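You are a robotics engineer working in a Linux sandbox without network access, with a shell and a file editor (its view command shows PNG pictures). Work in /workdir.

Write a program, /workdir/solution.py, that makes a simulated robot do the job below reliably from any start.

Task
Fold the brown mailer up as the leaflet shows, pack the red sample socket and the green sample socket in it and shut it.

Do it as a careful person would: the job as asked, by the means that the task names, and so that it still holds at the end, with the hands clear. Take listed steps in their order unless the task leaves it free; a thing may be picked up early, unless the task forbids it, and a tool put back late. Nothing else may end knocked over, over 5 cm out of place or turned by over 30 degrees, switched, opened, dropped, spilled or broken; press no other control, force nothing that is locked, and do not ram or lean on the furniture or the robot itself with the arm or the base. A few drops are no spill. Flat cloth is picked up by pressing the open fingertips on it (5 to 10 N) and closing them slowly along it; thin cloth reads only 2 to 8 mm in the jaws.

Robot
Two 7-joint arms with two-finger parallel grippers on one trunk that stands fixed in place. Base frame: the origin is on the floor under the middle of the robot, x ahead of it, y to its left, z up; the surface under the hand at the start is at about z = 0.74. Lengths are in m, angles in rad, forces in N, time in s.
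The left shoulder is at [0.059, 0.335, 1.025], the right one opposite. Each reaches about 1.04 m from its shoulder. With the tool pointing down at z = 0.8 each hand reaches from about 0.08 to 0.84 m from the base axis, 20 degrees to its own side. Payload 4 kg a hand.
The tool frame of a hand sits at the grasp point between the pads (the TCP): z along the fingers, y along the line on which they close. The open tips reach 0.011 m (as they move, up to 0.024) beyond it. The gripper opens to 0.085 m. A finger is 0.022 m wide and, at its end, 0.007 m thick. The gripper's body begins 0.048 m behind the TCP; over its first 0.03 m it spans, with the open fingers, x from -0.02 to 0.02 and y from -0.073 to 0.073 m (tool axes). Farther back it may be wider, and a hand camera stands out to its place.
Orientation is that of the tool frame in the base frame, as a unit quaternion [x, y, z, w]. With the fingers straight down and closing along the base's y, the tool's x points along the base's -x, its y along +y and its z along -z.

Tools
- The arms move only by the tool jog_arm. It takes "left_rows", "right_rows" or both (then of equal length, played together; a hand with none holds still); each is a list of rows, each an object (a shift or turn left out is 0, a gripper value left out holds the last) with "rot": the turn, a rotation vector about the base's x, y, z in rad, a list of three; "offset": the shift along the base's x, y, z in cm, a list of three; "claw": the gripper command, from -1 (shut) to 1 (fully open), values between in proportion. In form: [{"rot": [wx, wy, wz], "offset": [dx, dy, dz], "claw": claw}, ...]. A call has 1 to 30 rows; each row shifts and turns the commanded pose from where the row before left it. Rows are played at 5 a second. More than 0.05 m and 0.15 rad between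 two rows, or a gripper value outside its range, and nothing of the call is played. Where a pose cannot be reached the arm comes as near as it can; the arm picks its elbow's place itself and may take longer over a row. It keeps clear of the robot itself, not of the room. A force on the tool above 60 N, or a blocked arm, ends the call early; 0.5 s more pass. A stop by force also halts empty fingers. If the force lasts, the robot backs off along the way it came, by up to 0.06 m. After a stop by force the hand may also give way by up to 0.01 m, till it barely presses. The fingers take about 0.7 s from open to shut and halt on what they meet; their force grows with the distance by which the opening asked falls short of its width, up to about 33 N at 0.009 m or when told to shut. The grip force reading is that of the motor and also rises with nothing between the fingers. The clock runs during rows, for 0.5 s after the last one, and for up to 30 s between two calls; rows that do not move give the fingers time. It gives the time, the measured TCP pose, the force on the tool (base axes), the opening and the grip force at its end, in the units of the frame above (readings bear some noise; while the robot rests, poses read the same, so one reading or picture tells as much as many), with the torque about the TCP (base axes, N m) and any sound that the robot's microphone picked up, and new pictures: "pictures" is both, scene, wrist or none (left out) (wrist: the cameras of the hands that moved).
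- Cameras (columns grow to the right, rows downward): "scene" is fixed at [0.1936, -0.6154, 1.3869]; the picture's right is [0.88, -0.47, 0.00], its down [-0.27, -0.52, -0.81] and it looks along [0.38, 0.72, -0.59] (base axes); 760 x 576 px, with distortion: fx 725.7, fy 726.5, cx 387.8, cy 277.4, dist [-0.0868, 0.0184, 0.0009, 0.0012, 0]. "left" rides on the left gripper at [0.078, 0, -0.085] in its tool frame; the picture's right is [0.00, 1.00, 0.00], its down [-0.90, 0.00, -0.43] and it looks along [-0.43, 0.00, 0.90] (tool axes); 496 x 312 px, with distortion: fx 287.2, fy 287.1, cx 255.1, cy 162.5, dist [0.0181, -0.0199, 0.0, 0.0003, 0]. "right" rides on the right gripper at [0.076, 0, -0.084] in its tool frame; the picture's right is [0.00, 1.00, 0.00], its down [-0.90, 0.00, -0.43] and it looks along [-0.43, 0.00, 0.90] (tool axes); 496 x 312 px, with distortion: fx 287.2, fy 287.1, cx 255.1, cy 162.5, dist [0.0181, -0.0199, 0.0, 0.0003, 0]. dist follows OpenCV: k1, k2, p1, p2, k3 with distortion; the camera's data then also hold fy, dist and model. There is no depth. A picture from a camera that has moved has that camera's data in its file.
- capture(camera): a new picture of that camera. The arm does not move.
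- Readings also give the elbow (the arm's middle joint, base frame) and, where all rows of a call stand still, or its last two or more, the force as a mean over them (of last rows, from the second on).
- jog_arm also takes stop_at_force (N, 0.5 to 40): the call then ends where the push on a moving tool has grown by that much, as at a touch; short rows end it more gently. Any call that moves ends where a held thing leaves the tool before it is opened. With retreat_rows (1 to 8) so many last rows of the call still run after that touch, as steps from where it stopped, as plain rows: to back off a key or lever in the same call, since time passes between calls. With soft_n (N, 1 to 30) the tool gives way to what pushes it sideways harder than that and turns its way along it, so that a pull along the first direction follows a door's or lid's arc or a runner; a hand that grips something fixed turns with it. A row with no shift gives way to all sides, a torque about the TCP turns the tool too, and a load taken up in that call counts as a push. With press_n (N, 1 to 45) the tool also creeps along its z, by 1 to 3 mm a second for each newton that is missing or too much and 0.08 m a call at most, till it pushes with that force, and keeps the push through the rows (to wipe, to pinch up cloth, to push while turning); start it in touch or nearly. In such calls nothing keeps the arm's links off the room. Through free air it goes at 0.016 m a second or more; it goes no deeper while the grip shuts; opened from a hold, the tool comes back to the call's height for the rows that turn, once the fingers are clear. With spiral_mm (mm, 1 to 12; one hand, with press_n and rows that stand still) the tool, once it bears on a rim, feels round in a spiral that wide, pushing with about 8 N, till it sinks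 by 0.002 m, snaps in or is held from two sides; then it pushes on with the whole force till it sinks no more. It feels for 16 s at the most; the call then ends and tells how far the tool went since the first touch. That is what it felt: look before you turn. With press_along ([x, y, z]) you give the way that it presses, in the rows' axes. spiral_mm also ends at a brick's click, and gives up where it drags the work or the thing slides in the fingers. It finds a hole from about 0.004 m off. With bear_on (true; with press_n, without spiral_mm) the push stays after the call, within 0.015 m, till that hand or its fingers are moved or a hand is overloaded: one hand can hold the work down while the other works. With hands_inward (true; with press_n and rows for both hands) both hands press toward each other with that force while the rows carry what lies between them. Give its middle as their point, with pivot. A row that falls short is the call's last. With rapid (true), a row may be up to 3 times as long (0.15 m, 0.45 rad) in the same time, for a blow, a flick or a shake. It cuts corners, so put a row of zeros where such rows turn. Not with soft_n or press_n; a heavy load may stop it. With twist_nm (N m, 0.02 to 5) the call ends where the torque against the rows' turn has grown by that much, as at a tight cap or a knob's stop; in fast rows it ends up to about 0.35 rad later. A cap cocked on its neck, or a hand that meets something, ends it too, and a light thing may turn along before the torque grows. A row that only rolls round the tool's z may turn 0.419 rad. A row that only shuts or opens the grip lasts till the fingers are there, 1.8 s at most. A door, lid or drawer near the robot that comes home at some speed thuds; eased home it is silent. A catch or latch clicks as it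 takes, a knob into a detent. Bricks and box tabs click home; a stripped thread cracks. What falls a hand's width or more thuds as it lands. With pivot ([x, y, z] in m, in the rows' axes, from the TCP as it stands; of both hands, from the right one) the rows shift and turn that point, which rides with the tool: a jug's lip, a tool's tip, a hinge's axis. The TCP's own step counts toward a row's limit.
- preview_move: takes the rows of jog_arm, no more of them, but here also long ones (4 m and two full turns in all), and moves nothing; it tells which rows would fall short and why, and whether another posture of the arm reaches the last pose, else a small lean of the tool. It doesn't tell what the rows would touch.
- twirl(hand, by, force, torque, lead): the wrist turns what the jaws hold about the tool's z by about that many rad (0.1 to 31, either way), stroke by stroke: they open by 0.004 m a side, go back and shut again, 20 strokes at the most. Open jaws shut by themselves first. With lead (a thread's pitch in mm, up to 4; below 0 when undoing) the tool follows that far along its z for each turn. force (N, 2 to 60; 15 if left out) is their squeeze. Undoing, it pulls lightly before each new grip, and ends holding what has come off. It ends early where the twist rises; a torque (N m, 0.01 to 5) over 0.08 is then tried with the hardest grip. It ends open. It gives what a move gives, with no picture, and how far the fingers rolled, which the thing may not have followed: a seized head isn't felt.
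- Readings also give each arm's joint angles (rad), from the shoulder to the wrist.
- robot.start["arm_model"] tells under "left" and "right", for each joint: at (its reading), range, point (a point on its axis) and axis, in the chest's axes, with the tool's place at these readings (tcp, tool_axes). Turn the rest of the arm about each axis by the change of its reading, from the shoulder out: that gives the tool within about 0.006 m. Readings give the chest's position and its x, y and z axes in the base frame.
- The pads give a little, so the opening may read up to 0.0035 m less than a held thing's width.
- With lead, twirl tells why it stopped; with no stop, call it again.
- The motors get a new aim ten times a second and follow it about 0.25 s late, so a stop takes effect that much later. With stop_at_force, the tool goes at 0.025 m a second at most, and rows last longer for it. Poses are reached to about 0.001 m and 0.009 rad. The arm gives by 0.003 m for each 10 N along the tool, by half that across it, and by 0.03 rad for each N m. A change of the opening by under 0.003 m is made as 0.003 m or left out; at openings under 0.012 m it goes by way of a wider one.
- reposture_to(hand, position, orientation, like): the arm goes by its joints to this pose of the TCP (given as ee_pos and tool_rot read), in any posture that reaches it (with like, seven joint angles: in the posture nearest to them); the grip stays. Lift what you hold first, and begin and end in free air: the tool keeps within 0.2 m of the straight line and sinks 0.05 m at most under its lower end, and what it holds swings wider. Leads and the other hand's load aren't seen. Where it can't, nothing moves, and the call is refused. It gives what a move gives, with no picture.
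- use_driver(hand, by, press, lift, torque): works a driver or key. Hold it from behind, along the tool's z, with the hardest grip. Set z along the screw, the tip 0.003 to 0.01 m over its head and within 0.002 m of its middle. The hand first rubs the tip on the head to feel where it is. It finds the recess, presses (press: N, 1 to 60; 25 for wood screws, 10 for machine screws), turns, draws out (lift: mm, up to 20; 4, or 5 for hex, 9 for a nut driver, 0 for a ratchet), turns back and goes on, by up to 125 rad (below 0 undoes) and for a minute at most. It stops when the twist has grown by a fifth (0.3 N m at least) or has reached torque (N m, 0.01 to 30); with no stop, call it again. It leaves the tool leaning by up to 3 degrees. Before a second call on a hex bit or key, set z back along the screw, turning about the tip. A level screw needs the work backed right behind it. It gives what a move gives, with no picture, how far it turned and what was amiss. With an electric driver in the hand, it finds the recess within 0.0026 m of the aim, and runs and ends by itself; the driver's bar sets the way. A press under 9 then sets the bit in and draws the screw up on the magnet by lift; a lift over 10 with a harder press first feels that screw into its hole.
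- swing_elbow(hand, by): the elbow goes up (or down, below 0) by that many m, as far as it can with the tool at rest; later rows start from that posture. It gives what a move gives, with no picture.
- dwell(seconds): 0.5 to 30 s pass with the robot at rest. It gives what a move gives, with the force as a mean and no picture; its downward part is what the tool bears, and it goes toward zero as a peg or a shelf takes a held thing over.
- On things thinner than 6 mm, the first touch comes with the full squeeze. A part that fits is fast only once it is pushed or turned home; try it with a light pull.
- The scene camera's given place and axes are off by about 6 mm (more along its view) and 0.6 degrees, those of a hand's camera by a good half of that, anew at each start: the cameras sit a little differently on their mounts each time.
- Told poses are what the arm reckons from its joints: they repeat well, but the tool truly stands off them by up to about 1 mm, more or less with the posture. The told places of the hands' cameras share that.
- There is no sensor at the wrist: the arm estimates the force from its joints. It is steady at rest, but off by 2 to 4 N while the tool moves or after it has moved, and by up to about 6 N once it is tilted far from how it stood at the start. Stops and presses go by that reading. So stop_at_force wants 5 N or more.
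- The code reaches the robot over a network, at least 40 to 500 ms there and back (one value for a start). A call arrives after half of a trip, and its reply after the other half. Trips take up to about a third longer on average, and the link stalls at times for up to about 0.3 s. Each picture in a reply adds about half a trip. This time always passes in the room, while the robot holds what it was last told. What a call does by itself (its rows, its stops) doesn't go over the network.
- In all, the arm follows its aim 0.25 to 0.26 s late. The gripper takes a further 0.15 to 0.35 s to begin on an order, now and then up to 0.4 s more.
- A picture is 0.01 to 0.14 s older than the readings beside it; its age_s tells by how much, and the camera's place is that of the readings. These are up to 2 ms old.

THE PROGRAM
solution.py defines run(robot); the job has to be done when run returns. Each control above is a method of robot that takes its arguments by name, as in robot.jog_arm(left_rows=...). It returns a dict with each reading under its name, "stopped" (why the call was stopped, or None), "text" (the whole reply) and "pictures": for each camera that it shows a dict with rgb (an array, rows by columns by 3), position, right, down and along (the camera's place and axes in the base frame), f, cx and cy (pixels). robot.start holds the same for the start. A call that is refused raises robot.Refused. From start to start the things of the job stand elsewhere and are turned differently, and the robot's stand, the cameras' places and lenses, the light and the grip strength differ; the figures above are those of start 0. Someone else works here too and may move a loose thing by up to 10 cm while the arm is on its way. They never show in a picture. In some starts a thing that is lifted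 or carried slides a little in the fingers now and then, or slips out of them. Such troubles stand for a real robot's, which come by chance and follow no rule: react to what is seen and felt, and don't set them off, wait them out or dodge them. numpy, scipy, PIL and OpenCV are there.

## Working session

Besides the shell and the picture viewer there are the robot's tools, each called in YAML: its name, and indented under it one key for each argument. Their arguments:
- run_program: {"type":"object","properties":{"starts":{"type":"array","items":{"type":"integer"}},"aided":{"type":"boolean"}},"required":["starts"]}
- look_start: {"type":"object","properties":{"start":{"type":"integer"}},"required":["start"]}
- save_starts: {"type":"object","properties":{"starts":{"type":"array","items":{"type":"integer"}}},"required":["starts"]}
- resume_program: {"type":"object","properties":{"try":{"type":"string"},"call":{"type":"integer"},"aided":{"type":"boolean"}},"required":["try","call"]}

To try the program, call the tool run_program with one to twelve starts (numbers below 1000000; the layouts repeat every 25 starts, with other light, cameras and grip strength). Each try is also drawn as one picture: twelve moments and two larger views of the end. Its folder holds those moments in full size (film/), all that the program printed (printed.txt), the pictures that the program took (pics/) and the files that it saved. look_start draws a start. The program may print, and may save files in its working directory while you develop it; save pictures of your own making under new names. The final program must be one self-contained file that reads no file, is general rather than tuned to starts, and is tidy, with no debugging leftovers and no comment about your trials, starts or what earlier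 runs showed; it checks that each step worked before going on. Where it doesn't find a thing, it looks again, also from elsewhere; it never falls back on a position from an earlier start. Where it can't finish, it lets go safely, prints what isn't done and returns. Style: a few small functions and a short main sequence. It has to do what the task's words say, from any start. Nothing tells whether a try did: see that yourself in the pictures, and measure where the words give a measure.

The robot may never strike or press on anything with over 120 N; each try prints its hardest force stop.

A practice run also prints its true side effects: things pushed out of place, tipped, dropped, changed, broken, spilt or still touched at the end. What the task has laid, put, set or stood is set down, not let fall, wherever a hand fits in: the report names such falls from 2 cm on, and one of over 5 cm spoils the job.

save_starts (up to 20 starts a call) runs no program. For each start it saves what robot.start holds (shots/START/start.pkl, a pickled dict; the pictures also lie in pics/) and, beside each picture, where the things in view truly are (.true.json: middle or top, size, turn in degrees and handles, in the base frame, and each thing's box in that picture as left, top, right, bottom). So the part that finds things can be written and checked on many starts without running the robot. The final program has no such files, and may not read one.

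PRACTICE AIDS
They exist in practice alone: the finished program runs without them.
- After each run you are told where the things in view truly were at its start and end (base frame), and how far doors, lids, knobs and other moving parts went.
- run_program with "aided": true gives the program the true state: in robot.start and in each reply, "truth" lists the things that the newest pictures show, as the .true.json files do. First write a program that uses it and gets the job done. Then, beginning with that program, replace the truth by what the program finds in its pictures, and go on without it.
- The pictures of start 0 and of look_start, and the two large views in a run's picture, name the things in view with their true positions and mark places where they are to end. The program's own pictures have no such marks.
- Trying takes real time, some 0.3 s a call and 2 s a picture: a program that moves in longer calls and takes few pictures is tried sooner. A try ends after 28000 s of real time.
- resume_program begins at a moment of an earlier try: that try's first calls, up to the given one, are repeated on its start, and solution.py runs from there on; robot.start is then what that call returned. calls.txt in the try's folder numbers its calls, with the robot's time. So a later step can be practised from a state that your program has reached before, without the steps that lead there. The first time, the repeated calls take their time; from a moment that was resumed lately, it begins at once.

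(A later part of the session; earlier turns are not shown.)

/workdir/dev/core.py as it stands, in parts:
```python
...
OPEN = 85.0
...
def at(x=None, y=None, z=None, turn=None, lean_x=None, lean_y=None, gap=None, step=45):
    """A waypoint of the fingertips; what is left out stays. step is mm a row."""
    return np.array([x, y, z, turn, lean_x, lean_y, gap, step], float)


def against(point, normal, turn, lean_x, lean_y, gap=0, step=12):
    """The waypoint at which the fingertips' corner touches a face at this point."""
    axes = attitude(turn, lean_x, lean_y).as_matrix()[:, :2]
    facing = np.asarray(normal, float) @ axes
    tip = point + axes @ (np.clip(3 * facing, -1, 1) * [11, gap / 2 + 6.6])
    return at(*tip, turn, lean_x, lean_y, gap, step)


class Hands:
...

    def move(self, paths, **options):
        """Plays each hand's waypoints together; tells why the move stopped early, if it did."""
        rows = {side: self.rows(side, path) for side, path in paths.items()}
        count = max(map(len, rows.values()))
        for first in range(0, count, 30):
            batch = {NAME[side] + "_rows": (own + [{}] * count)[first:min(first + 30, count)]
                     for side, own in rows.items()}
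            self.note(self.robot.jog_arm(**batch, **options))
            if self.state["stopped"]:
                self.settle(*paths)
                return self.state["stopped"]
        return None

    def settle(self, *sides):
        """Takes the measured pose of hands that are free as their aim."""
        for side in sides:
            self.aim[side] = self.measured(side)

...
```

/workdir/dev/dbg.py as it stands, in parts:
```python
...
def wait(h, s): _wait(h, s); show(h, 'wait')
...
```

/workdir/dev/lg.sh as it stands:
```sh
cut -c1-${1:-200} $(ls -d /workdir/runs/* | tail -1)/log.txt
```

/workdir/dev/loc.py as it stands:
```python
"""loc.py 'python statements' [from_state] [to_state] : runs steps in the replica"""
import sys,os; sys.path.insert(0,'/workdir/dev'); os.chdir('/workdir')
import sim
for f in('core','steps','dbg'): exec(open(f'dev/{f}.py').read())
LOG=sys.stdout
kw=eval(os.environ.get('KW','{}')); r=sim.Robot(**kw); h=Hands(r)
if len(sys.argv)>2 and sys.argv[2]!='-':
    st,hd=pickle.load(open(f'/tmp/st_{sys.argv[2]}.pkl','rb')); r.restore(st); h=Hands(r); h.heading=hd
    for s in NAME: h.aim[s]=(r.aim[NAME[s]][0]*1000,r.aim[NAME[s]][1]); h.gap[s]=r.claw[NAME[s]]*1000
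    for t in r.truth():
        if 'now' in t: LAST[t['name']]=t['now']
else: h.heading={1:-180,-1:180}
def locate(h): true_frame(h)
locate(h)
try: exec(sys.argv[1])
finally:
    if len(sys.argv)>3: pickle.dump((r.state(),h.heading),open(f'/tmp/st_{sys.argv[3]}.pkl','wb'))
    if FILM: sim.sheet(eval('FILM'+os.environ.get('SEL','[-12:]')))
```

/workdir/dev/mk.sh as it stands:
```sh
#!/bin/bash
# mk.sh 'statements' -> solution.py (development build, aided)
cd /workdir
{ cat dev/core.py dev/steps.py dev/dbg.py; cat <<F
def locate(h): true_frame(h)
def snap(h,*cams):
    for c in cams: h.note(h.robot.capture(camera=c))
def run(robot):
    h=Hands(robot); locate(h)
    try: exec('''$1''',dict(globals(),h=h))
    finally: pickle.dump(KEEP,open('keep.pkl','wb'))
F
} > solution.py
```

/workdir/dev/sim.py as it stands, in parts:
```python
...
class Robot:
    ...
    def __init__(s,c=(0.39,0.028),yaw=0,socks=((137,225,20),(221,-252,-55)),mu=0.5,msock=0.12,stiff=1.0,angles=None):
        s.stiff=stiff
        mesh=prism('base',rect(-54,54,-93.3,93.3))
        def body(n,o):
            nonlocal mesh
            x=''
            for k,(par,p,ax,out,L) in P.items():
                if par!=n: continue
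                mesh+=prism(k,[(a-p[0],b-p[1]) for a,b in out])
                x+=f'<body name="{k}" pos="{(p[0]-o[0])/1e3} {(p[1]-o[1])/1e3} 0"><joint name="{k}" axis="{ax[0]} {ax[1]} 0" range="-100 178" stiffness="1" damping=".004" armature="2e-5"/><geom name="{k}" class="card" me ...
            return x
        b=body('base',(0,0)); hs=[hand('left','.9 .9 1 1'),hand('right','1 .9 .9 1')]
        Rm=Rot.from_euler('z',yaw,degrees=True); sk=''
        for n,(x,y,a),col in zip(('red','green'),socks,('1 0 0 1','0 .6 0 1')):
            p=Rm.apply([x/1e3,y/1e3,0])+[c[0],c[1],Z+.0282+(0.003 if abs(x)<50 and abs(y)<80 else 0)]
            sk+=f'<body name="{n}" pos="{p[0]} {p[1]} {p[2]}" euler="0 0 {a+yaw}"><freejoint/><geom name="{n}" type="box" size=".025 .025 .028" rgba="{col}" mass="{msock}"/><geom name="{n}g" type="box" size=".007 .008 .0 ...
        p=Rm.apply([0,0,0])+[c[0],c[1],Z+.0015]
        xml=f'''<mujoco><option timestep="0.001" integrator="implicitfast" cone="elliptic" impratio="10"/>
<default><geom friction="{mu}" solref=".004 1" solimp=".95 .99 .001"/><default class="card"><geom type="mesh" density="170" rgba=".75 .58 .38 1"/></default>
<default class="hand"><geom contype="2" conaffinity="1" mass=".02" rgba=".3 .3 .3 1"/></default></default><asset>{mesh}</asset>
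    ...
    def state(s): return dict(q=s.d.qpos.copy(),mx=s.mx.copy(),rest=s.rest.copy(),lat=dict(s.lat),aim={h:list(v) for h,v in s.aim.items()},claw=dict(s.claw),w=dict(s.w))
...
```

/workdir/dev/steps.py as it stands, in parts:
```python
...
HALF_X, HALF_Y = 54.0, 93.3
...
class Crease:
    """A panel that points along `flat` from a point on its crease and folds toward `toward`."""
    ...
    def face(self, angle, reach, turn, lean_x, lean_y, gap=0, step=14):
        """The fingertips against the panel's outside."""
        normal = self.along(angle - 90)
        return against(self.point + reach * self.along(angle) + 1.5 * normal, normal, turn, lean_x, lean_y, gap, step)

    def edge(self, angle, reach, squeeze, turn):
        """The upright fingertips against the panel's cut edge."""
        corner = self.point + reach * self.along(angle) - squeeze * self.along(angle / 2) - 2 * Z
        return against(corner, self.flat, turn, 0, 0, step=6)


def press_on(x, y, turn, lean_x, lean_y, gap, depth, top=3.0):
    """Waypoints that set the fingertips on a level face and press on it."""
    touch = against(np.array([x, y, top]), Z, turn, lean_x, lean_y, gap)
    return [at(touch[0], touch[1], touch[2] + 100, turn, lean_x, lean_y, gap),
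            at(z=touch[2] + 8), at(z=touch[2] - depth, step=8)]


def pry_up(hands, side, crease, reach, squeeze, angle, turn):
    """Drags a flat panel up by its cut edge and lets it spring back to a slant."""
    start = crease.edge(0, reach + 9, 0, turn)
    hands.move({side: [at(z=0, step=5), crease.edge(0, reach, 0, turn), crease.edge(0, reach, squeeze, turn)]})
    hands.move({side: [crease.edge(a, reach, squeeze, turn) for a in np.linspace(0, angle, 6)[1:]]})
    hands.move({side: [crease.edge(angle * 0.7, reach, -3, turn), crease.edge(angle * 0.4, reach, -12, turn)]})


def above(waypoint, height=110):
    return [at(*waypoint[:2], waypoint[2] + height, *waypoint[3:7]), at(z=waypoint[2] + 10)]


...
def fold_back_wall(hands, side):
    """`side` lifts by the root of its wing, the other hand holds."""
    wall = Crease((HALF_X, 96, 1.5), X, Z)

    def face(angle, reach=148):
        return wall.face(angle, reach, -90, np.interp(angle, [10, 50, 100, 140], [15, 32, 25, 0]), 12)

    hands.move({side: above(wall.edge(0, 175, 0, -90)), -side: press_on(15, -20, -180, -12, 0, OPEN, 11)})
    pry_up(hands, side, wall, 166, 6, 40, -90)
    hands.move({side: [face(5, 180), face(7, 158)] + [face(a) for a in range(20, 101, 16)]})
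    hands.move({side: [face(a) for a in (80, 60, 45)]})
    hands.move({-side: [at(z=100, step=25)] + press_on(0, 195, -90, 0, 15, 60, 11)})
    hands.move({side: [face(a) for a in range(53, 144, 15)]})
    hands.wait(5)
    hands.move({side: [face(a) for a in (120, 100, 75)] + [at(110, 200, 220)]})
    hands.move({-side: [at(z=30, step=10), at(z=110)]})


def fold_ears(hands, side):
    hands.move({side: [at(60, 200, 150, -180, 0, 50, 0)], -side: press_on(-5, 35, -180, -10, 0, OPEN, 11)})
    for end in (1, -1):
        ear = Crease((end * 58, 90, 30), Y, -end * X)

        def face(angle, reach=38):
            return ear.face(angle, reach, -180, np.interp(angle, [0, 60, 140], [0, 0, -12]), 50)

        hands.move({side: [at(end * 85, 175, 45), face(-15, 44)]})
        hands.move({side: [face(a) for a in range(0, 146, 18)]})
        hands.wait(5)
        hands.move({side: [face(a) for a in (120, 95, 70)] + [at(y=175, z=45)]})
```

```bash
cd /workdir; python3 - <<'E'
s=open('dev/steps.py').read()
s=s.replace("""        return against(corner, self.flat, turn, 0, 0, step=6)""","""        return against(corner, self.flat, turn, 0, 0, step=14)""")
s=s.replace("""    start = crease.edge(0, reach + 9, 0, turn)
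    hands.move({side: [at(z=0, step=5), crease.edge(0, reach, 0, turn), crease.edge(0, reach, squeeze, turn)]})
""","""    hands.move({side: [at(z=-2, step=6), at(*crease.edge(0, reach, squeeze, turn)[:2], -3, step=6)]})
""")
s=s.replace("""        return wall.face(angle, reach, -90, np.interp(angle, [10, 50, 100, 140], [15, 32, 25, 0]), 12)""","""        return wall.face(angle, reach, -170, np.interp(angle, [10, 50, 100, 140], [15, 30, 25, 5]),
                         np.interp(angle, [10, 35, 90, 140], [10, 28, 25, 10]))""")
s=s.replace("wall.edge(0, 175, 0, -90)","wall.edge(0, 175, 0, -160)").replace("pry_up(hands, side, wall, 166, 6, 40, -90)","pry_up(hands, side, wall, 162, 6, 40, -160)")
s=s.replace("wall = Crease((HALF_X, 96, 1.5), X, Z)","wall = Crease((HALF_X, 99, 1.5), X, Z)").replace("reach=148","reach=146")
open('dev/steps.py','w').write(s)
s=open('dev/core.py').read()
s=s.replace("""            if self.state["stopped"]:
                self.settle(*paths)
""","""            if self.state["stopped"]:
                self.settle(*paths)
                if "left the tool" in self.state["stopped"] and carry_on:
                    return self.move({side: path[-1:] for side, path in paths.items()}, **options)
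""").replace("def move(self, paths, **options):","def move(self, paths, carry_on=True, **options):")
open('dev/core.py','w').write(s)
E
sed -i 's/impratio="10"/impratio="30"/' dev/sim.py
python3 dev/loc.py "fold_back_wall(h,LEFT)" front back;  dev/mk.sh 'fold_back_wall(h,LEFT); snap(h,"scene")'
```

```text
#1 fold_back_ t=6 l(242,97,9) F(0,0,0) r(22,-20,5) F(-2,-0,27) o87.1 M(0,0,1|-0,0)  L~R:-5 aplate/box
#2 pry_up t=8 l(228,97,0) F(9,0,9) M(0,0,1|-0,0)  
#3 pry_up t=10 l(190,98,103) F(9,3,5) M(-0,-0,1|0,0) back=33 Lwing=2 lid=11  L.bplate>lid:5N L.knuckle~tuckflap:4 L.coupler~tuckflap:5
#4 pry_up t=12 l(234,97,46) F(0,0,0) M(-0,-0,1|0,0) back=11 Lwing=-0 lid=-1  L.knuckle~tuckflap:5 L.coupler~tuckflap:7
#5 fold_back_ t=18 l(50,96,139) F(15,2,-3) M(-2,0,1|1,0) back=83 Lwing=17 lid=20  L.bplate>Llidwing:5N R.box>lid:24N
#6 fold_back_ t=20 l(167,101,97) F(0,-0,-0) M(-2,0,1|1,0) back=43 Lwing=2 lid=4  R.box>lid:9N L.bplate>Llidwing:0N L.coupler~tuckflap:6
#7 fold_back_ t=26 r(-0,186,5) F(-1,3,35) M(-2,0,2|1,0)  L.bplate>Llidwing:0N
#8 fold_back_ t=30 l(-49,97,91) F(2,1,1) M(-17,2,4|5,1) back=130 Lwing=6 lid=10 Rinner=3 Rwing=-47 Router=-5  L.bplate>Llidwing:0N R.cam>Rlidwing:5N L.coupler~tuckflap:6
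#9 wait t=36 M(-27,4,3|8,1) back=127 Rwing=-44  R.cam>Rlidwing:5N
#10 fold_back_ t=39 l(110,200,220) F(0,0,0) M(-32,4,2|9,0) back=73 Lwing=2 lid=4 Rwing=-35 Router=-0  R.cam>Rlidwing:4N L.link~tuckflap:4 L.coupler~tuckflap:6
#11 fold_back_ t=41 r(-0,187,110) F(0,-0,0) M(-32,4,1|9,0) Rinner=-0  
```

```bash
cd /workdir; python3 - <<'E'
s=open('dev/steps.py').read()
s=s.replace("""    hands.move({side: above(wall.edge(0, 175, 0, -160)), -side: press_on(15, -20, -180, -12, 0, OPEN, 11)})
""","""    hands.move({side: [at(120, 130, 150)], -side: [at(-70, 100, 150)]})
    hands.move({side: above(wall.edge(0, 175, 0, -160)), -side: press_on(-5, -10, -180, -14, 0, OPEN, 12)})
""")
s=s.replace("[face(a) for a in range(20, 101, 16)]","[face(a) for a in range(20, 91, 14)]").replace("for a in (80, 60, 45)]","for a in (70, 50, 35)]")
s=s.replace("press_on(0, 195, -90, 0, 15, 60, 11)","press_on(0, 200, -90, 0, 27, 60, 12)").replace("range(53, 144, 15)","np.linspace(45, 143, 8)")
s=s.replace("np.interp(angle, [10, 35, 90, 140], [10, 28, 25, 10]))","np.interp(angle, [10, 35, 90, 140], [12, 32, 30, 25]))")
s=s.replace("""    hands.move({side: [at(60, 200, 150, -180, 0, 50, 0)], -side: press_on(-5, 35, -180, -10, 0, OPEN, 11)})""","""    hands.move({side: [at(60, 200, 150, -180, 0, 50, 0)], -side: press_on(0, 35, -180, -6, 0, OPEN, 12)})""")
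s+='''    hands.move({side: [at(0, 220, 120)], -side: [at(z=100, step=25), at(y=200)]})
'''
open('dev/steps.py','w').write(s)
E
python3 dev/loc.py "fold_back_wall(h,LEFT)" front back; SEL='[:4]+FILM[-6:-2]' python3 dev/loc.py "fold_ears(h,LEFT)" back e1
```

```text
#1 fold_back_ t=2 l(120,130,150) F(0,0,0) r(-70,100,150) F(0,-0,0) M(-0,0,1|-0,0)  
#2 fold_back_ t=8 l(242,97,9) F(0,0,0) r(3,-10,5) F(-2,-0,33) o87.3 M(0,-0,1|-0,0)  
#3 pry_up t=9 l(228,97,0) F(9,0,9) M(0,-0,1|-0,0)  
#4 pry_up t=12 l(190,98,103) F(10,7,5) M(-0,-0,1|0,0) back=33 Lwing=2 lid=11  L.bplate>lid:6N L.knuckle~tuckflap:4 L.coupler~tuckflap:5
#5 pry_up t=14 l(234,97,46) F(0,0,0) M(-0,-0,1|0,0) back=11 Lwing=-0 lid=-1  L.bplate>lid:1N L.knuckle~tuckflap:4 L.coupler~tuckflap:5
#6 fold_back_ t=19 l(67,94,144) F(2,1,0) M(-0,-0,1|0,0) back=87 Lwing=2 lid=5  L.bplate>Llidwing:3N
#7 fold_back_ t=22 l(183,103,77) F(0,0,0) M(-0,0,1|0,0) back=41 Lwing=-0 lid=-0  L.bplate>Llidwing:1N
#8 fold_back_ t=28 r(-0,189,7) F(-1,5,34) M(-0,0,1|0,0)  
#9 fold_back_ t=33 l(-49,95,92) F(0,0,2) M(-17,3,1|4,0) back=134 Lwing=2 lid=5  L.bplate>Llidwing:0N
#10 wait t=38 M(-42,4,2|11,0) back=121 lid=2  
#11 fold_back_ t=42 l(110,200,220) F(0,0,0) M(-49,4,2|13,0) back=73 Lwing=-0 lid=-0  L.link~lid:8 L.link~tuckflap:2 L.coupler~tuckflap:3 L.knuckle~tuckflap:6
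#12 fold_back_ t=43 r(-0,190,110) F(0,-0,0) M(-48,4,1|13,0)  
#1 fold_ears t=5 l(60,200,150) F(0,0,0) r(4,35,4) F(-1,0,36) M(0,0,1|0,0)  
#2 fold_ears t=7 l(82,130,33) F(0,0,0) M(0,0,1|0,0)  
#3 fold_ears t=10 l(24,65,23) F(-1,5,0) M(0,-1,1|-0,0) back=79 Lbe=139 Lwing=83  L.bplate>Lbackear:1N R.box>lid:0N L.bcoupler>Llidwing:17N L.driver~Llidwing:2 L~R:26 bplate/aknuckle
#4 wait t=15 M(0,-1,1|-0,0)  L.bcoupler>Llidwing:2N L.driver~Llidwing:4 L~R:25 bplate/aknuckle
#5 fold_ears t=17 l(34,175,45) F(0,0,0) M(0,-1,1|-0,0) back=73 Lbe=81 Lwing=49  L.bcoupler>Llidwing:2N L.driver~Llidwing:4 L~R:26 bplate/aknuckle
#6 fold_ears t=19 l(-82,130,33) F(0,0,0) M(0,-1,1|-0,0)  
#7 fold_ears t=22 l(-28,68,26) F(-10,8,0) M(18,-16,1|-10,0) front=101  L.bplate>Lfrontear:0N R.acoupler>front:7N R.palm~front:1 R.link~front:1 R.coupler~Rfrontear:4 R.coupler~front:7 R.link~Rfrontear:8
#8 wait t=27 M(18,-16,1|-11,0)  R.acoupler>front:3N R.palm~front:6 R.link~front:6
#9 fold_ears t=29 l(-34,175,45) F(0,0,0) M(20,-12,1|-12,0) front=81  R.acoupler>front:5N L.bplate>Lfrontear:0N R.link~front:6 R.palm~front:7 L.link~Lfrontear:1 L.coupler~Lfrontear:8 L.knuckle~Lfrontear:3
#10 fold_ears t=31 l(0,220,120) F(0,0,0) r(3,200,100) F(0,-0,0) M(19,-12,1|-12,0)  
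```

```bash
cd /workdir; sed -i 's/solimp=".95 .99 .001"\/><default class="card">/solimp=".99 .998 .001"\/><default class="card">/; s/impratio="30"/impratio="10"/' dev/sim.py
python3 - <<'E'
s=open('dev/steps.py').read()
i=s.index('def fold_ears')
s=s[:i]+'''def fold_ears(hands, side):
    back, front = Crease((58, 90, 0), Y, -X), Crease((-55, 90, 0), Y, X)

    def push_back(angle):
        height, lean_x, lean_y = (np.interp(angle, [0, 55, 100, 145], v) for v in
                                  ([46, 40, 16, 14], [10, -2, -8, -14], [46, 46, 36, 33]))
        return back.face(angle, 41, -180, lean_x, lean_y) + np.r_[0, 0, height, np.zeros(5)]

    def push_front(angle):
        lean_x, lean_y = (np.interp(angle, [0, 55, 100, 145], v) for v in ([-20, -12, 0, 4], [15, 30, 35, 35]))
        return front.face(angle, 41, -180, lean_x, lean_y) + np.r_[0, 0, 11, np.zeros(5)]

    hands.move({side: [at(90, 185, 150, -180, 10, 46, 0)], -side: press_on(2, 45, -180, 0, 0, OPEN, 12)})
    hands.move({side: [at(z=70), push_back(-22)]})
    hands.move({side: [push_back(a) for a in np.linspace(0, 146, 10)]})
    hands.wait(5)
    hands.move({side: [push_back(a) for a in (120, 95, 70)] + [at(y=165, z=30)]})
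    hands.move({side: [at(-80, 165, 20, lean_x=-20, lean_y=15), push_front(-20)]})
    hands.move({side: [push_front(a) for a in np.linspace(0, 146, 10)]})
    hands.wait(5)
    hands.move({side: [push_front(a) for a in (120, 95, 70)] + [at(y=150, z=30)]})
    hands.move({side: [at(0, 200, 120)], -side: [at(z=100, step=25), at(-10, 200)]})
'''
open('dev/steps.py','w').write(s)
E
python3 dev/loc.py "fold_front_wall(h,RIGHT)" - front | tail -1; python3 dev/loc.py "fold_back_wall(h,LEFT)" front back | tail -6; SEL='[:4]+FILM[-6:-2]' python3 dev/loc.py "fold_ears(h,LEFT)" back e1
```

```text
#9 fold_front t=27 l(11,0,110) F(0,0,0) M(0,-0,1|0,0)  
#7 fold_back_ t=22 l(183,103,77) F(0,0,0) M(-0,0,1|0,0) back=41 Lwing=-0 lid=-0  L.bplate>Llidwing:0N
#8 fold_back_ t=28 r(0,189,8) F(-1,4,32) M(0,0,2|0,0)  
#9 fold_back_ t=33 l(-49,94,92) F(2,0,1) M(-12,3,2|3,0) back=135 Lwing=3 lid=6  L.bplate>Llidwing:0N
#10 wait t=38 M(-26,4,1|7,0) back=130 lid=3  
#11 fold_back_ t=42 l(110,200,220) F(0,0,0) M(-28,5,2|8,0) back=75 Lwing=-0 lid=-0  L.coupler~tuckflap:6
#12 fold_back_ t=43 r(-0,190,110) F(0,-0,0) M(-28,4,1|8,0)  
#1 fold_ears t=5 l(90,185,150) F(0,0,0) r(2,45,3) F(-0,0,35) M(-0,-0,1|0,0)  
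#2 fold_ears t=7 l(86,126,49) F(0,10,1) M(0,-0,1|-0,0) Lwing=-3  L.bcoupler>Llidwing:10N L.knuckle~Llidwing:3 L.driver~Llidwing:7
#3 fold_ears t=10 l(23,63,9) F(-2,3,4) M(0,-1,1|-0,0) Lbe=144 Lwing=5  L.bcoupler>Llidwing:16N R.box>lid:1N L.bplate>Lbackear:4N L.knuckle~Llidwing:3 L.driver~Llidwing:4 L.knuckle~Lbackear:8 L.box~Llidwing:4 L~R:30 bknuckle/acoupler
#4 wait t=15 M(0,-1,1|-0,0)  L~R:29 bknuckle/acoupler
#5 fold_ears t=17 l(31,165,30) F(0,0,0) M(0,-1,1|-0,0) Lbe=84  L.bplate>Lbackear:1N
#6 fold_ears t=20 l(-81,121,9) F(0,0,0) M(0,-1,1|-0,0)  
#7 fold_ears t=23 l(-19,64,7) F(2,4,3) M(1,-1,1|-1,0) front=78 Lfe=144  L.bplate>Lfrontear:4N L.link~Lfrontear:1 L.coupler~Lfrontear:1 L.knuckle~Lfrontear:4 L.link~Lbackear:4 L.coupler~Lbackear:7
#8 wait t=28 M(1,-1,1|-1,0)  
#9 fold_ears t=30 l(-27,150,30) F(0,0,0) M(1,-1,1|-1,0) front=81 Lfe=85  L.bplate>Lfrontear:1N L.coupler~Lfrontear:7 L.link~Lbackear:4 L.knuckle~Lfrontear:5 L.coupler~Lbackear:8
#10 fold_ears t=32 l(0,200,120) F(0,0,0) r(-10,200,100) F(0,-0,0) M(1,-1,1|-1,0)  
```

```bash
cd /workdir; python3 - <<'E'
s=open('dev/steps.py').read()
s=s.replace("""    hands.move({side: [face(a) for a in (70, 50, 35)]})
    hands.move({-side: [at(z=100, step=25)] + press_on(0, 200, -90, 0, 27, 60, 12)})
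    hands.move({side: [face(a) for a in np.linspace(45, 143, 8)]})
    hands.wait(5)
    hands.move({side: [face(a) for a in (120, 100, 75)] + [at(110, 200, 220)]})
""","""    hands.move({side: [face(a) for a in (70, 50, 32)] + [at(x=262, z=125)]})
    top = Crease((HALF_X, -20, 1.5), X, Z)

    def far(angle):
        return top.face(angle, 220, -180, np.interp(angle, [35, 60, 150], [28, 30, 5]), 0, step=25)

    hands.move({side: [far(30)], -side: [at(z=100, step=25)] + press_on(0, 200, -90, 0, 27, 60, 12)})
    hands.move({side: [far(a) for a in np.linspace(40, 148, 10)]})
    hands.wait(5)
    hands.move({side: [far(a) for a in (130, 110, 90, 72)] + [at(150, 200, 220)]})
""")
s=s.replace("([46, 40, 16, 14], [10, -2, -8, -14], [46, 46, 36, 33]))","([44, 40, 16, 14], [10, -2, -10, -16], [50, 50, 38, 35]))")
s=s.replace("[at(90, 185, 150, -180, 10, 46, 0)]","[at(90, 185, 150, -180, 10, 50, 0)]")
s=s.replace("""    hands.move({side: [at(z=70), push_back(-22)]})
    hands.move({side: [push_back(a) for a in np.linspace(0, 146, 10)]})""","""    hands.move({side: [at(z=70), at(88, 132, 44), at(50, 132, 44, step=10)]})
    hands.move({side: [push_back(a) for a in np.linspace(45, 146, 8)]})""")
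s=s.replace("([-20, -12, 0, 4], [15, 30, 35, 35]))","([-22, -16, 0, 6], [15, 34, 38, 38]))")
s+='''

def roll_side_wall(hands, side):
    flap = Crease((0, HALF_Y, 1.5), Y, Z)
    hands.move({side: above(flap.edge(0, 152, 0, -180)), -side: press_on(-4, 45, -180, 0, 12, 0, 12)})
    pry_up(hands, side, flap, 143, 4, 45, -180)
    hands.move({side: [flap.face(6, 160, -180, 0, 10), flap.face(8, 136, -180, 0, 12)]
                + [flap.face(a, 130, -180, 0, np.interp(a, [10, 60, 90], [12, 32, 32])) for a in range(20, 91, 14)]})
    hands.move({side: [at(0, 75, 122, lean_y=20, step=10)]})
    hands.move({side: [at(0, 55, 105, lean_y=10, step=10)]})
    hands.move({side: [at(0, 42, 80, lean_y=0, step=10)]})
    hands.move({-side: [at(z=100, step=25), at(y=200)]})
    hands.move({side: [at(0, 42 + 30, 76, gap=60, step=10)]})
    hands.move({side: [at(z=55, step=8)]})
    hands.move({side: [at(z=32, step=8)]})
    hands.move({side: [at(y=82, gap=36, step=5)]})
    hands.move({side: [at(y=90, gap=16, step=5)]})
    hands.move({side: [at(y=90, gap=4, step=5)]})
    hands.wait(1)
    hands.move({side: [at(gap=30), at(z=100)]})
'''
open('dev/steps.py','w').write(s)
E
python3 dev/loc.py "fold_back_wall(h,LEFT)" front back | tail -6; python3 dev/loc.py "fold_ears(h,LEFT); locate(h); fold_ears(h,RIGHT)" back e2 | head -10;  SEL='[-12:]' python3 dev/loc.py "VIEW[0]=(175,25,.6,(0,.04,.06)); roll_side_wall(h,LEFT)" e2 s1
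```

```text
#7 fold_back_ t=22 l(262,103,125) F(0,0,0) M(-0,0,1|0,0) back=41 Lwing=-0 lid=-0  L.bplate>Llidwing:0N
#8 fold_back_ t=28 l(255,-20,105) F(0,0,0) r(0,189,8) F(-0,4,31) M(0,0,2|0,0)  
#9 fold_back_ t=33 l(-121,-20,119) F(-0,1,3) M(-2,1,1|1,0) back=137 Lbe=-2 lid=14 Rbe=-2 flap=4  R.cam~Rlidwing:7
#10 wait t=38 M(-3,2,2|1,0)  
#11 fold_back_ t=42 l(150,200,220) F(0,0,0) M(-3,2,1|1,0) back=79 Lbe=-0 lid=1 Rbe=-0 flap=-0  R.cam~Rlidwing:7
#12 fold_back_ t=44 r(-0,190,110) F(0,-0,0) M(-3,1,1|1,0)  
#1 fold_ears t=5 l(90,185,150) F(0,0,0) r(2,45,3) F(-0,0,35) M(-0,-0,1|0,0)  
#2 fold_ears t=7 l(52,132,44) F(3,-0,0) M(-0,0,1|0,0) back=88 Lbe=23  L.acoupler>red:12N R.box>lid:1N L.driver~red:1 L.coupler~Llidwing:6
#3 fold_ears t=10 l(22,63,9) F(-3,5,6) M(-0,-0,1|0,0) back=78 Lbe=145  R.box>lid:1N L.bplate>Lbackear:3N L.coupler~Llidwing:2 L.driver~Llidwing:5
#4 wait t=15 M(0,-0,1|-0,0)  L~R:30 bknuckle/acoupler
#5 fold_ears t=17 l(31,165,30) F(0,0,0) M(0,-0,1|-0,0) Lbe=85  L.bplate>Lbackear:1N
#6 fold_ears t=19 l(-81,121,9) F(0,0,0) M(0,-0,1|-0,0)  
#7 fold_ears t=23 l(-18,64,8) F(4,5,6) M(2,-1,1|-1,0) front=78 Lfe=144  L.bplate>Lfrontear:5N L.link~Lfrontear:2 L.coupler~Lfrontear:3 L.knuckle~Lfrontear:6 L.link~Lbackear:3 L.coupler~Lbackear:5
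#8 wait t=28 M(2,-1,1|-1,0)  
#9 fold_ears t=30 l(-26,150,30) F(0,0,0) M(2,-1,1|-1,0) front=81 Lfe=85  L.bplate>Lfrontear:1N L.link~Lbackear:3 L.coupler~Lbackear:5 L.knuckle~Lbackear:8 L.knuckle~Lfrontear:7
#10 fold_ears t=32 l(0,200,120) F(0,0,0) r(-10,200,100) F(0,-0,0) M(2,-1,1|-1,0)  
#1 roll_side_ t=3 l(0,252,10) F(0,0,0) r(-4,41,4) F(-0,4,36) M(0,0,1|-0,0) Lbe=85 Lfe=85  
#2 pry_up t=4 l(-0,243,0) F(-0,6,9) M(0,0,1|-0,0)  
#3 pry_up t=7 l(-0,200,100) F(-2,4,2) M(0,0,1|-0,0) Linner=9 Louter=37 Lwalltop=9  
#4 pry_up t=9 l(-0,248,46) F(0,0,0) M(0,0,1|-0,0) Linner=-0 Louter=14 Lwalltop=-0  
#5 roll_side_ t=14 l(-0,101,128) F(1,1,0) M(0,0,1|-0,0) Lbe=89 Lfe=89 Linner=5 Louter=86 Lwalltop=5  L.bplate>Linner:10N
#6 roll_side_ t=15 l(-0,76,122) F(-1,2,1) M(0,0,1|-0,0) Lbe=98 Lfe=99 Linner=11 Louter=92 Lwalltop=12  L.bplate>Linner:1N
#7 roll_side_ t=16 l(-0,56,106) F(-2,2,2) M(0,0,1|-0,0) Lwalltop=39  L.bplate>Linner:2N
#8 roll_side_ t=17 l(-0,43,81) F(-2,1,3) M(0,0,1|-0,0) Lbe=95 Lfe=95 Lwalltop=71  L~R:16 bcoupler/cyl
#9 roll_side_ t=20 r(-4,200,100) F(0,-0,0) M(0,-0,1|0,0) Lfe=92 Linner=8 Lwalltop=73  L~R:-17 bcoupler/acoupler
#10 roll_side_ t=21 l(-0,72,77) F(-1,-0,2) M(0,-5,1|0,0) Lbe=89 Lfe=89 Louter=87 Lwalltop=81  
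#11 roll_side_ t=22 l(-0,72,56) F(2,-0,4) M(-0,-4,1|0,0) Lbe=94 Linner=31 Louter=89  
#12 roll_side_ t=24 l(0,72,33) F(-1,-1,2) M(1,-1,1|0,0) Lbe=89 Linner=51  L.knuckle~Louter:8
#13 roll_side_ t=24 l(0,82,32) F(0,-0,0) M(1,4,1|0,0) back=80 Linner=64  L.link~Louter:4 L.link~Ltop:5 L.knuckle~Louter:2 L.knuckle~Ltop:3
#14 roll_side_ t=25 l(-0,90,32) F(-0,-1,1) M(1,2,1|0,0) Linner=89  L.link~Louter:4 L.link~Ltop:5 L.knuckle~Louter:3 L.knuckle~Ltop:3 L.knuckle~Linner:8
#15 roll_side_ t=26 l(-0,90,32) F(-0,0,-0) o9.7 M(1,-0,2|0,0) Lwalltop=90  A click. L.link~Louter:4 L.link~Ltop:4 L.knuckle~Louter:2 L.knuckle~Ltop:3 L.link~Linner:4 L.knuckle~Linner:2
#16 wait t=27 M(1,-0,2|0,0)  L.link~Louter:4 L.link~Ltop:4 L.knuckle~Louter:2 L.knuckle~Ltop:4 L.link~Linner:4 L.knuckle~Linner:2
#17 roll_side_ t=28 l(0,90,100) F(0,0,0) M(1,-0,1|0,0) back=82  L.link~Louter:6 L.link~Ltop:7 L.knuckle~Louter:5 L.knuckle~Ltop:6 L.link~Linner:7 L.knuckle~Linner:5Traceback (most recent call last):
  File "/workdir/dev/loc.py", line 15, in <module>
    try: exec(sys.argv[1])
         ~~~~^^^^^^^^^^^^^
  File "<string>", line 1, in <module>
  File "<string>", line 96, in fold_ears
  File "<string>", line 40, in move
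  File "<string>", line 32, in show
  File "<string>", line 7, in say
BrokenPipeError: [Errno 32] Broken pipe
Exception ignored on flushing sys.stdout:
BrokenPipeError: [Errno 32] Broken pipe
```

```bash
cd /workdir; python3 - <<'E'
s=open('dev/steps.py').read()
s=s.replace("([44, 40, 16, 14], [10, -2, -10, -16]","([50, 44, 16, 14], [3, -4, -10, -16]")
s=s.replace("[at(90, 185, 150, -180, 10, 50, 0)]","[at(84, 185, 150, -180, 3, 50, 0)]")
s=s.replace("[at(z=70), at(88, 132, 44), at(50, 132, 44, step=10)]","[at(z=80), at(84, 132, 50), at(50, 132, 48, step=10)]")
s=s.replace("press_on(-4, 45, -180, 0, 12, 0, 12)","press_on(-4, 50, -180, 0, 20, 0, 12)")
s=s.replace("""    hands.move({side: [at(0, 42, 80, lean_y=0, step=10)]})
    hands.move({-side: [at(z=100, step=25), at(y=200)]})
""","""    hands.move({side: [at(0, 42, 80, lean_y=8, step=10)]})
    hands.move({-side: [at(y=65, z=50, step=25), at(y=200, z=200)]})
""").replace("at(0, 42 + 30, 76, gap=60, step=10)","at(0, 42 + 30, 76, lean_y=0, gap=60, step=10)")
open('dev/steps.py','w').write(s)
E
python3 dev/loc.py "fold_ears(h,LEFT); locate(h); fold_ears(h,RIGHT)" back e2 | sed -n '2,3p;20p'; python3 dev/loc.py "roll_side_wall(h,LEFT)" e2 s1 | sed -n '7,10p;17p'
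dev/mk.sh 'snap(h,"scene"); fold_back_wall(h,LEFT); snap(h,"scene"); locate(h); fold_ears(h,LEFT); snap(h,"scene","left"); locate(h); fold_ears(h,RIGHT); snap(h,"scene","left");locate(h); roll_side_wall(h,LEFT); snap(h,"scene","left")'
```

```text
#2 fold_ears t=7 l(52,132,48) F(3,-0,0) M(-0,0,1|0,0) back=88 Lbe=24  R.box>lid:1N L.driver~red:8 L.coupler~red:7
#3 fold_ears t=10 l(22,63,9) F(-3,5,6) M(-0,-0,1|0,0) back=78 Lbe=145  R.box>lid:1N L.bplate>Lbackear:4N L.coupler~Llidwing:3 L.driver~Llidwing:8
#20 fold_ears t=61 r(0,200,120) F(0,-0,0) l(-10,199,98) F(0,0,0) M(26,143,1|-12,0)  
#7 roll_side_ t=17 l(-0,55,105) F(0,0,0) M(0,0,1|-0,0)  
#8 roll_side_ t=18 l(-0,42,80) F(0,0,0) M(0,0,1|-0,0)  
#9 roll_side_ t=20 r(-4,200,200) F(0,-0,0) M(0,-0,1|-0,0)  
#10 roll_side_ t=21 l(0,72,76) F(0,0,0) M(0,-0,1|-0,0)  
#17 roll_side_ t=29 l(0,90,100) F(0,0,0) M(0,-1,1|0,0) Lbe=85 Lfe=85  
```

resume_program:
  try: "017_start0"
  call: 9
  aided: true

```text
start 0: the program ran to its end; ended at 167 s after 57 calls; force stops 0; side effects: none; picture: runs/018_start0/film.png
truly, at the start (base frame, m): brown mailer middle [0.39, 0.028, 0.741], turned -89.0 degrees; red sample socket middle [0.523, 0.255, 0.768], turned -69.0 degrees; brown mailer inside top [0.394, 0.028, 0.743], turned -89.0 degrees; green sample socket middle [0.615, -0.22, 0.768], turned -145.0 degrees; socket lid middle [0.526, 0.257, 0.794], turned to -0.0 degrees (shut 0.0, open 115.0); brown mailer left back ear middle [0.475, 0.143, 0.741], turned to 0.0 degrees (shut 90.0, open 0.0); brown mailer left inner wall middle [0.387, 0.231, 0.741], turned to 0.0 degrees (shut 90.0, open 0.0); brown mailer left wall top middle [0.387, 0.193, 0.741], turned to 0.0 degrees (shut 90.0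, open 0.0); brown mailer left lid wing middle [0.564, 0.138, 0.741], turned to 0.0 degrees (shut 90.0, open 0.0); brown mailer left outer wall middle [0.388, 0.156, 0.741], turned to -0.0 degrees (shut 90.0, open 0.0); yellow plug middle [0.444, 0.392, 0.746], turned 90.0 degrees; brown mailer right wall top middle [0.393, -0.138, 0.741], turned to 0.0 degrees (shut 90.0, open 0.0); brown mailer right inner wall middle [0.393, -0.175, 0.741], turned to 0.0 degrees (shut 90.0, open 0.0); brown mailer right outer wall middle [0.392, -0.1, 0.741], turned to -0.0 degrees (shut 90.0, open 0.0); brown mailer right back ear middle [0.479, -0.085, 0.741], turned to 0.0 degrees (shut 90.0, open 0.0); green plug middle [0.392, 0.392, 0.746], turned 90.0 degrees
truly, at the end (base frame, m): brown mailer middle [0.385, 0.01, 0.746], turned -84.0 degrees; red sample socket middle [0.581, 0.233, 0.768], turned -68.0 degrees; brown mailer inside top [0.389, 0.011, 0.748], turned -84.0 degrees; green sample socket middle [0.615, -0.22, 0.768], turned -145.0 degrees; brown mailer left inner wall middle [0.363, 0.212, 0.746], turned to -0.0 degrees (shut 90.0, open 0.0); brown mailer left wall top middle [0.367, 0.175, 0.746], turned to -0.0 degrees (shut 90.0, open 0.0); brown mailer left outer wall middle [0.371, 0.137, 0.746], turned to 0.0 degrees (shut 90.0, open 0.0); brown mailer left front ear middle [0.307, 0.116, 0.782], turned to -1.0 degrees (shut 90.0, open 0.0); green plug middle [0.392, 0.392, 0.746], turned 90.0 degrees; brown mailer left back ear middle [0.459, 0.133, 0.742], turned to 0.2 degrees (shut 90.0, open 0.0); red plug middle [0.34, 0.392, 0.746], turned 90.0 degrees; yellow plug middle [0.444, 0.392, 0.746], turned 90.0 degrees; socket lid middle [0.585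, 0.234, 0.794], turned to -0.0 degrees (shut 0.0, open 115.0); blue plug middle [0.288, 0.392, 0.746], turned 90.0 degrees; brown mailer left lid wing middle [0.547, 0.136, 0.742], turned to 0.7 degrees (shut 90.0, open 0.0); brown mailer right back ear middle [0.483, -0.094, 0.742], turned to 0.3 degrees (shut 90.0, open 0.0)
truly, parts that move: socket lid turns from 0 (shut) to 115 (open) degrees: -0 at the start, -0 to -0 on the way, -0 at the end; brown mailer left back ear turns from 90 (shut) to 0 (open) degrees: 0 at the start, 0 to 0.3 on the way, 0.2 at the end; brown mailer left inner wall turns from 90 (shut) to 0 (open) degrees: 0 at the start, -0.1 to 0 on the way, -0 at the end; brown mailer left wall top turns from 90 (shut) to 0 (open) degrees: 0 at the start, -0.1 to 0.1 on the way, -0 at the end; brown mailer left lid wing turns from 90 (shut) to 0 (open) degrees: 0 at the start, 0 to 0.8 on the way, 0.7 at the end; brown mailer left outer wall turns from 90 (shut) to 0 (open) degrees: -0 at the start, -0 to 0.5 on the way, 0 at the end; brown mailer right wall top turns from 90 (shut) to 0 (open) degrees: 0 at the start, -0.1 to 0 on the way, -0 at the end; brown mailer right inner wall turns from 90 (shut) to 0 (open) degrees: 0 at the start, 0 to 0 on the way, -0 at the end
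```

```bash
cd /workdir; dev/lg.sh 260
```

```text
#2 fold_back_ t=31 l(120,128,150) F(-1,0,-0) r(-69,100,150) F(1,-1,1) M(0,0,2|0,0) front=79 
#3 fold_back_ t=38 l(242,96,10) F(1,0,-2) r(4,-11,5) F(-2,4,25) M(0,0,1|0,0) 
#4 pry_up t=40 l(228,96,0) F(8,-1,2) M(0,0,1|0,0) 
#5 pry_up t=42 l(185,96,101) F(0,-1,-0) M(0,0,1|1,0) back=5 
#6 pry_up t=44 l(235,96,45) F(-2,-1,0) M(0,0,1|1,0) 
#7 fold_back_ t=50 l(67,94,144) F(-0,-1,-1) M(0,0,1|1,0) 
#8 fold_back_ t=53 l(263,103,124) F(0,1,-2) M(0,0,1|1,0) 
#9 fold_back_ t=55 l(261,79,121) F(-1,1,-0) r(3,-10,36) F(0,-1,1) o85.3 M(0,0,6|1,5) left hand out of reach, approached as far as the arm can: row 2 (row 2: joint 4, 6 at its end (1 is at the shoulder); short by 0.026 m and 0.105 rad)
#10 fold_back_ t=60 l(-115,79,133) F(-0,-0,-0) M(0,0,6|1,5) 
#11 wait t=65 M(0,0,6|1,5) 
#12 fold_back_ t=70 l(156,297,235) F(0,1,-1) M(0,0,6|1,5) 
#13 fold_back_ t=72 r(5,-11,143) F(-1,0,0) M(0,0,6|1,5) 
#15 fold_ears t=78 l(91,288,172) F(0,1,1) r(11,-167,26) F(-1,-0,3) M(0,1,1|0,0) 
#16 fold_ears t=80 l(57,235,70) F(0,0,1) M(0,1,1|0,0) 
#17 fold_ears t=82 l(28,163,28) F(-1,0,1) M(0,1,1|0,0) 
#18 wait t=88 M(0,1,1|0,0) 
#19 fold_ears t=90 l(38,268,52) F(-0,1,1) M(0,1,1|0,0) 
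#20 fold_ears t=92 l(-61,265,41) F(0,-1,1) M(0,1,1|0,0) left hand out of reach, approached as far as the arm can: row 5 (row 5: joint 4 at its end (1 is at the shoulder); short by 0.015 m and 0.07 rad)
#21 fold_ears t=95 l(2,208,41) F(-0,0,1) M(0,1,1|0,0) 
#22 wait t=101 M(0,1,1|0,0) 
#23 fold_ears t=103 l(-5,296,66) F(1,-0,2) M(0,1,1|0,0) 
#24 fold_ears t=106 l(21,346,155) F(1,-1,2) r(-1,-12,136) F(-1,0,-0) M(0,0,7|0,5) 
#27 fold_ears t=109 r(99,-26,189) F(-2,-1,0) l(24,195,20) F(-1,2,4) M(2,-2,1|0,0) 
#28 fold_ears t=111 r(65,-79,87) F(-1,1,1) M(2,-3,2|0,0) 
#29 fold_ears t=114 r(36,-146,50) F(-3,6,5) M(1,-0,1|-1,0) front=56 
#30 wait t=119 M(1,-0,1|-1,0) 
#31 fold_ears t=122 r(46,-46,71) F(-1,0,-0) M(-7,-18,7|5,5) front=63 
#32 fold_ears t=123 r(21,-46,69) F(-1,0,-1) M(-10,-17,5|4,3) right hand out of reach, approached as far as the arm can: row 2 (row 2: joint 4, 7 at its end (1 is at the shoulder); short by 0.021 m and 0.105 rad)
#33 fold_ears t=126 r(86,-102,66) F(-0,1,-0) M(-9,-17,6|4,5) 
#34 wait t=132 M(-9,-17,6|4,5) 
#35 fold_ears t=134 r(77,-14,92) F(1,-1,-0) M(-9,-17,6|4,5) 
#36 fold_ears t=136 r(104,36,182) F(-1,-1,1) l(12,348,128) F(1,-2,-0) M(-9,-17,6|4,5) 
#39 roll_side_ t=139 l(32,393,38) F(-1,-1,1) r(112,-116,52) F(-0,-0,-0) M(0,0,6|0,5) 
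#40 pry_up t=141 l(33,380,26) F(-0,-0,1) M(0,0,6|0,5) 
#41 pry_up t=143 l(33,338,128) F(0,1,1) M(0,0,6|0,5) 
#42 pry_up t=145 l(33,388,75) F(-0,1,2) M(0,0,6|0,5) 
#43 roll_side_ t=150 l(32,244,163) F(-1,1,2) M(0,0,6|0,5) 
#44 roll_side_ t=151 l(32,217,155) F(-0,-0,1) M(0,0,6|0,5) 
#45 roll_side_ t=152 l(32,197,136) F(-1,-0,-0) M(0,0,6|0,5) 
#46 roll_side_ t=154 l(32,183,111) F(-1,0,1) M(0,0,6|0,5) 
#47 roll_side_ t=156 r(112,41,259) F(-0,-0,-1) M(0,0,6|0,5) 
#48 roll_side_ t=157 l(32,215,105) F(0,-1,0) M(0,0,6|0,5) 
#49 roll_side_ t=158 l(32,215,84) F(0,0,0) M(0,0,6|0,5) 
#50 roll_side_ t=160 l(32,215,60) F(-0,-1,1) M(0,0,6|0,5) 
#51 roll_side_ t=161 l(32,223,61) F(-1,-1,-0) M(0,0,6|0,5) 
#52 roll_side_ t=162 l(32,231,61) F(-1,-2,1) M(0,0,6|0,5) 
#53 roll_side_ t=163 l(32,231,61) F(-1,-2,0) M(0,0,6|0,5) 
#54 wait t=165 M(0,0,6|0,5) 
#55 roll_side_ t=167 l(31,231,129) F(1,-0,-1) M(0,0,6|0,5) 
```

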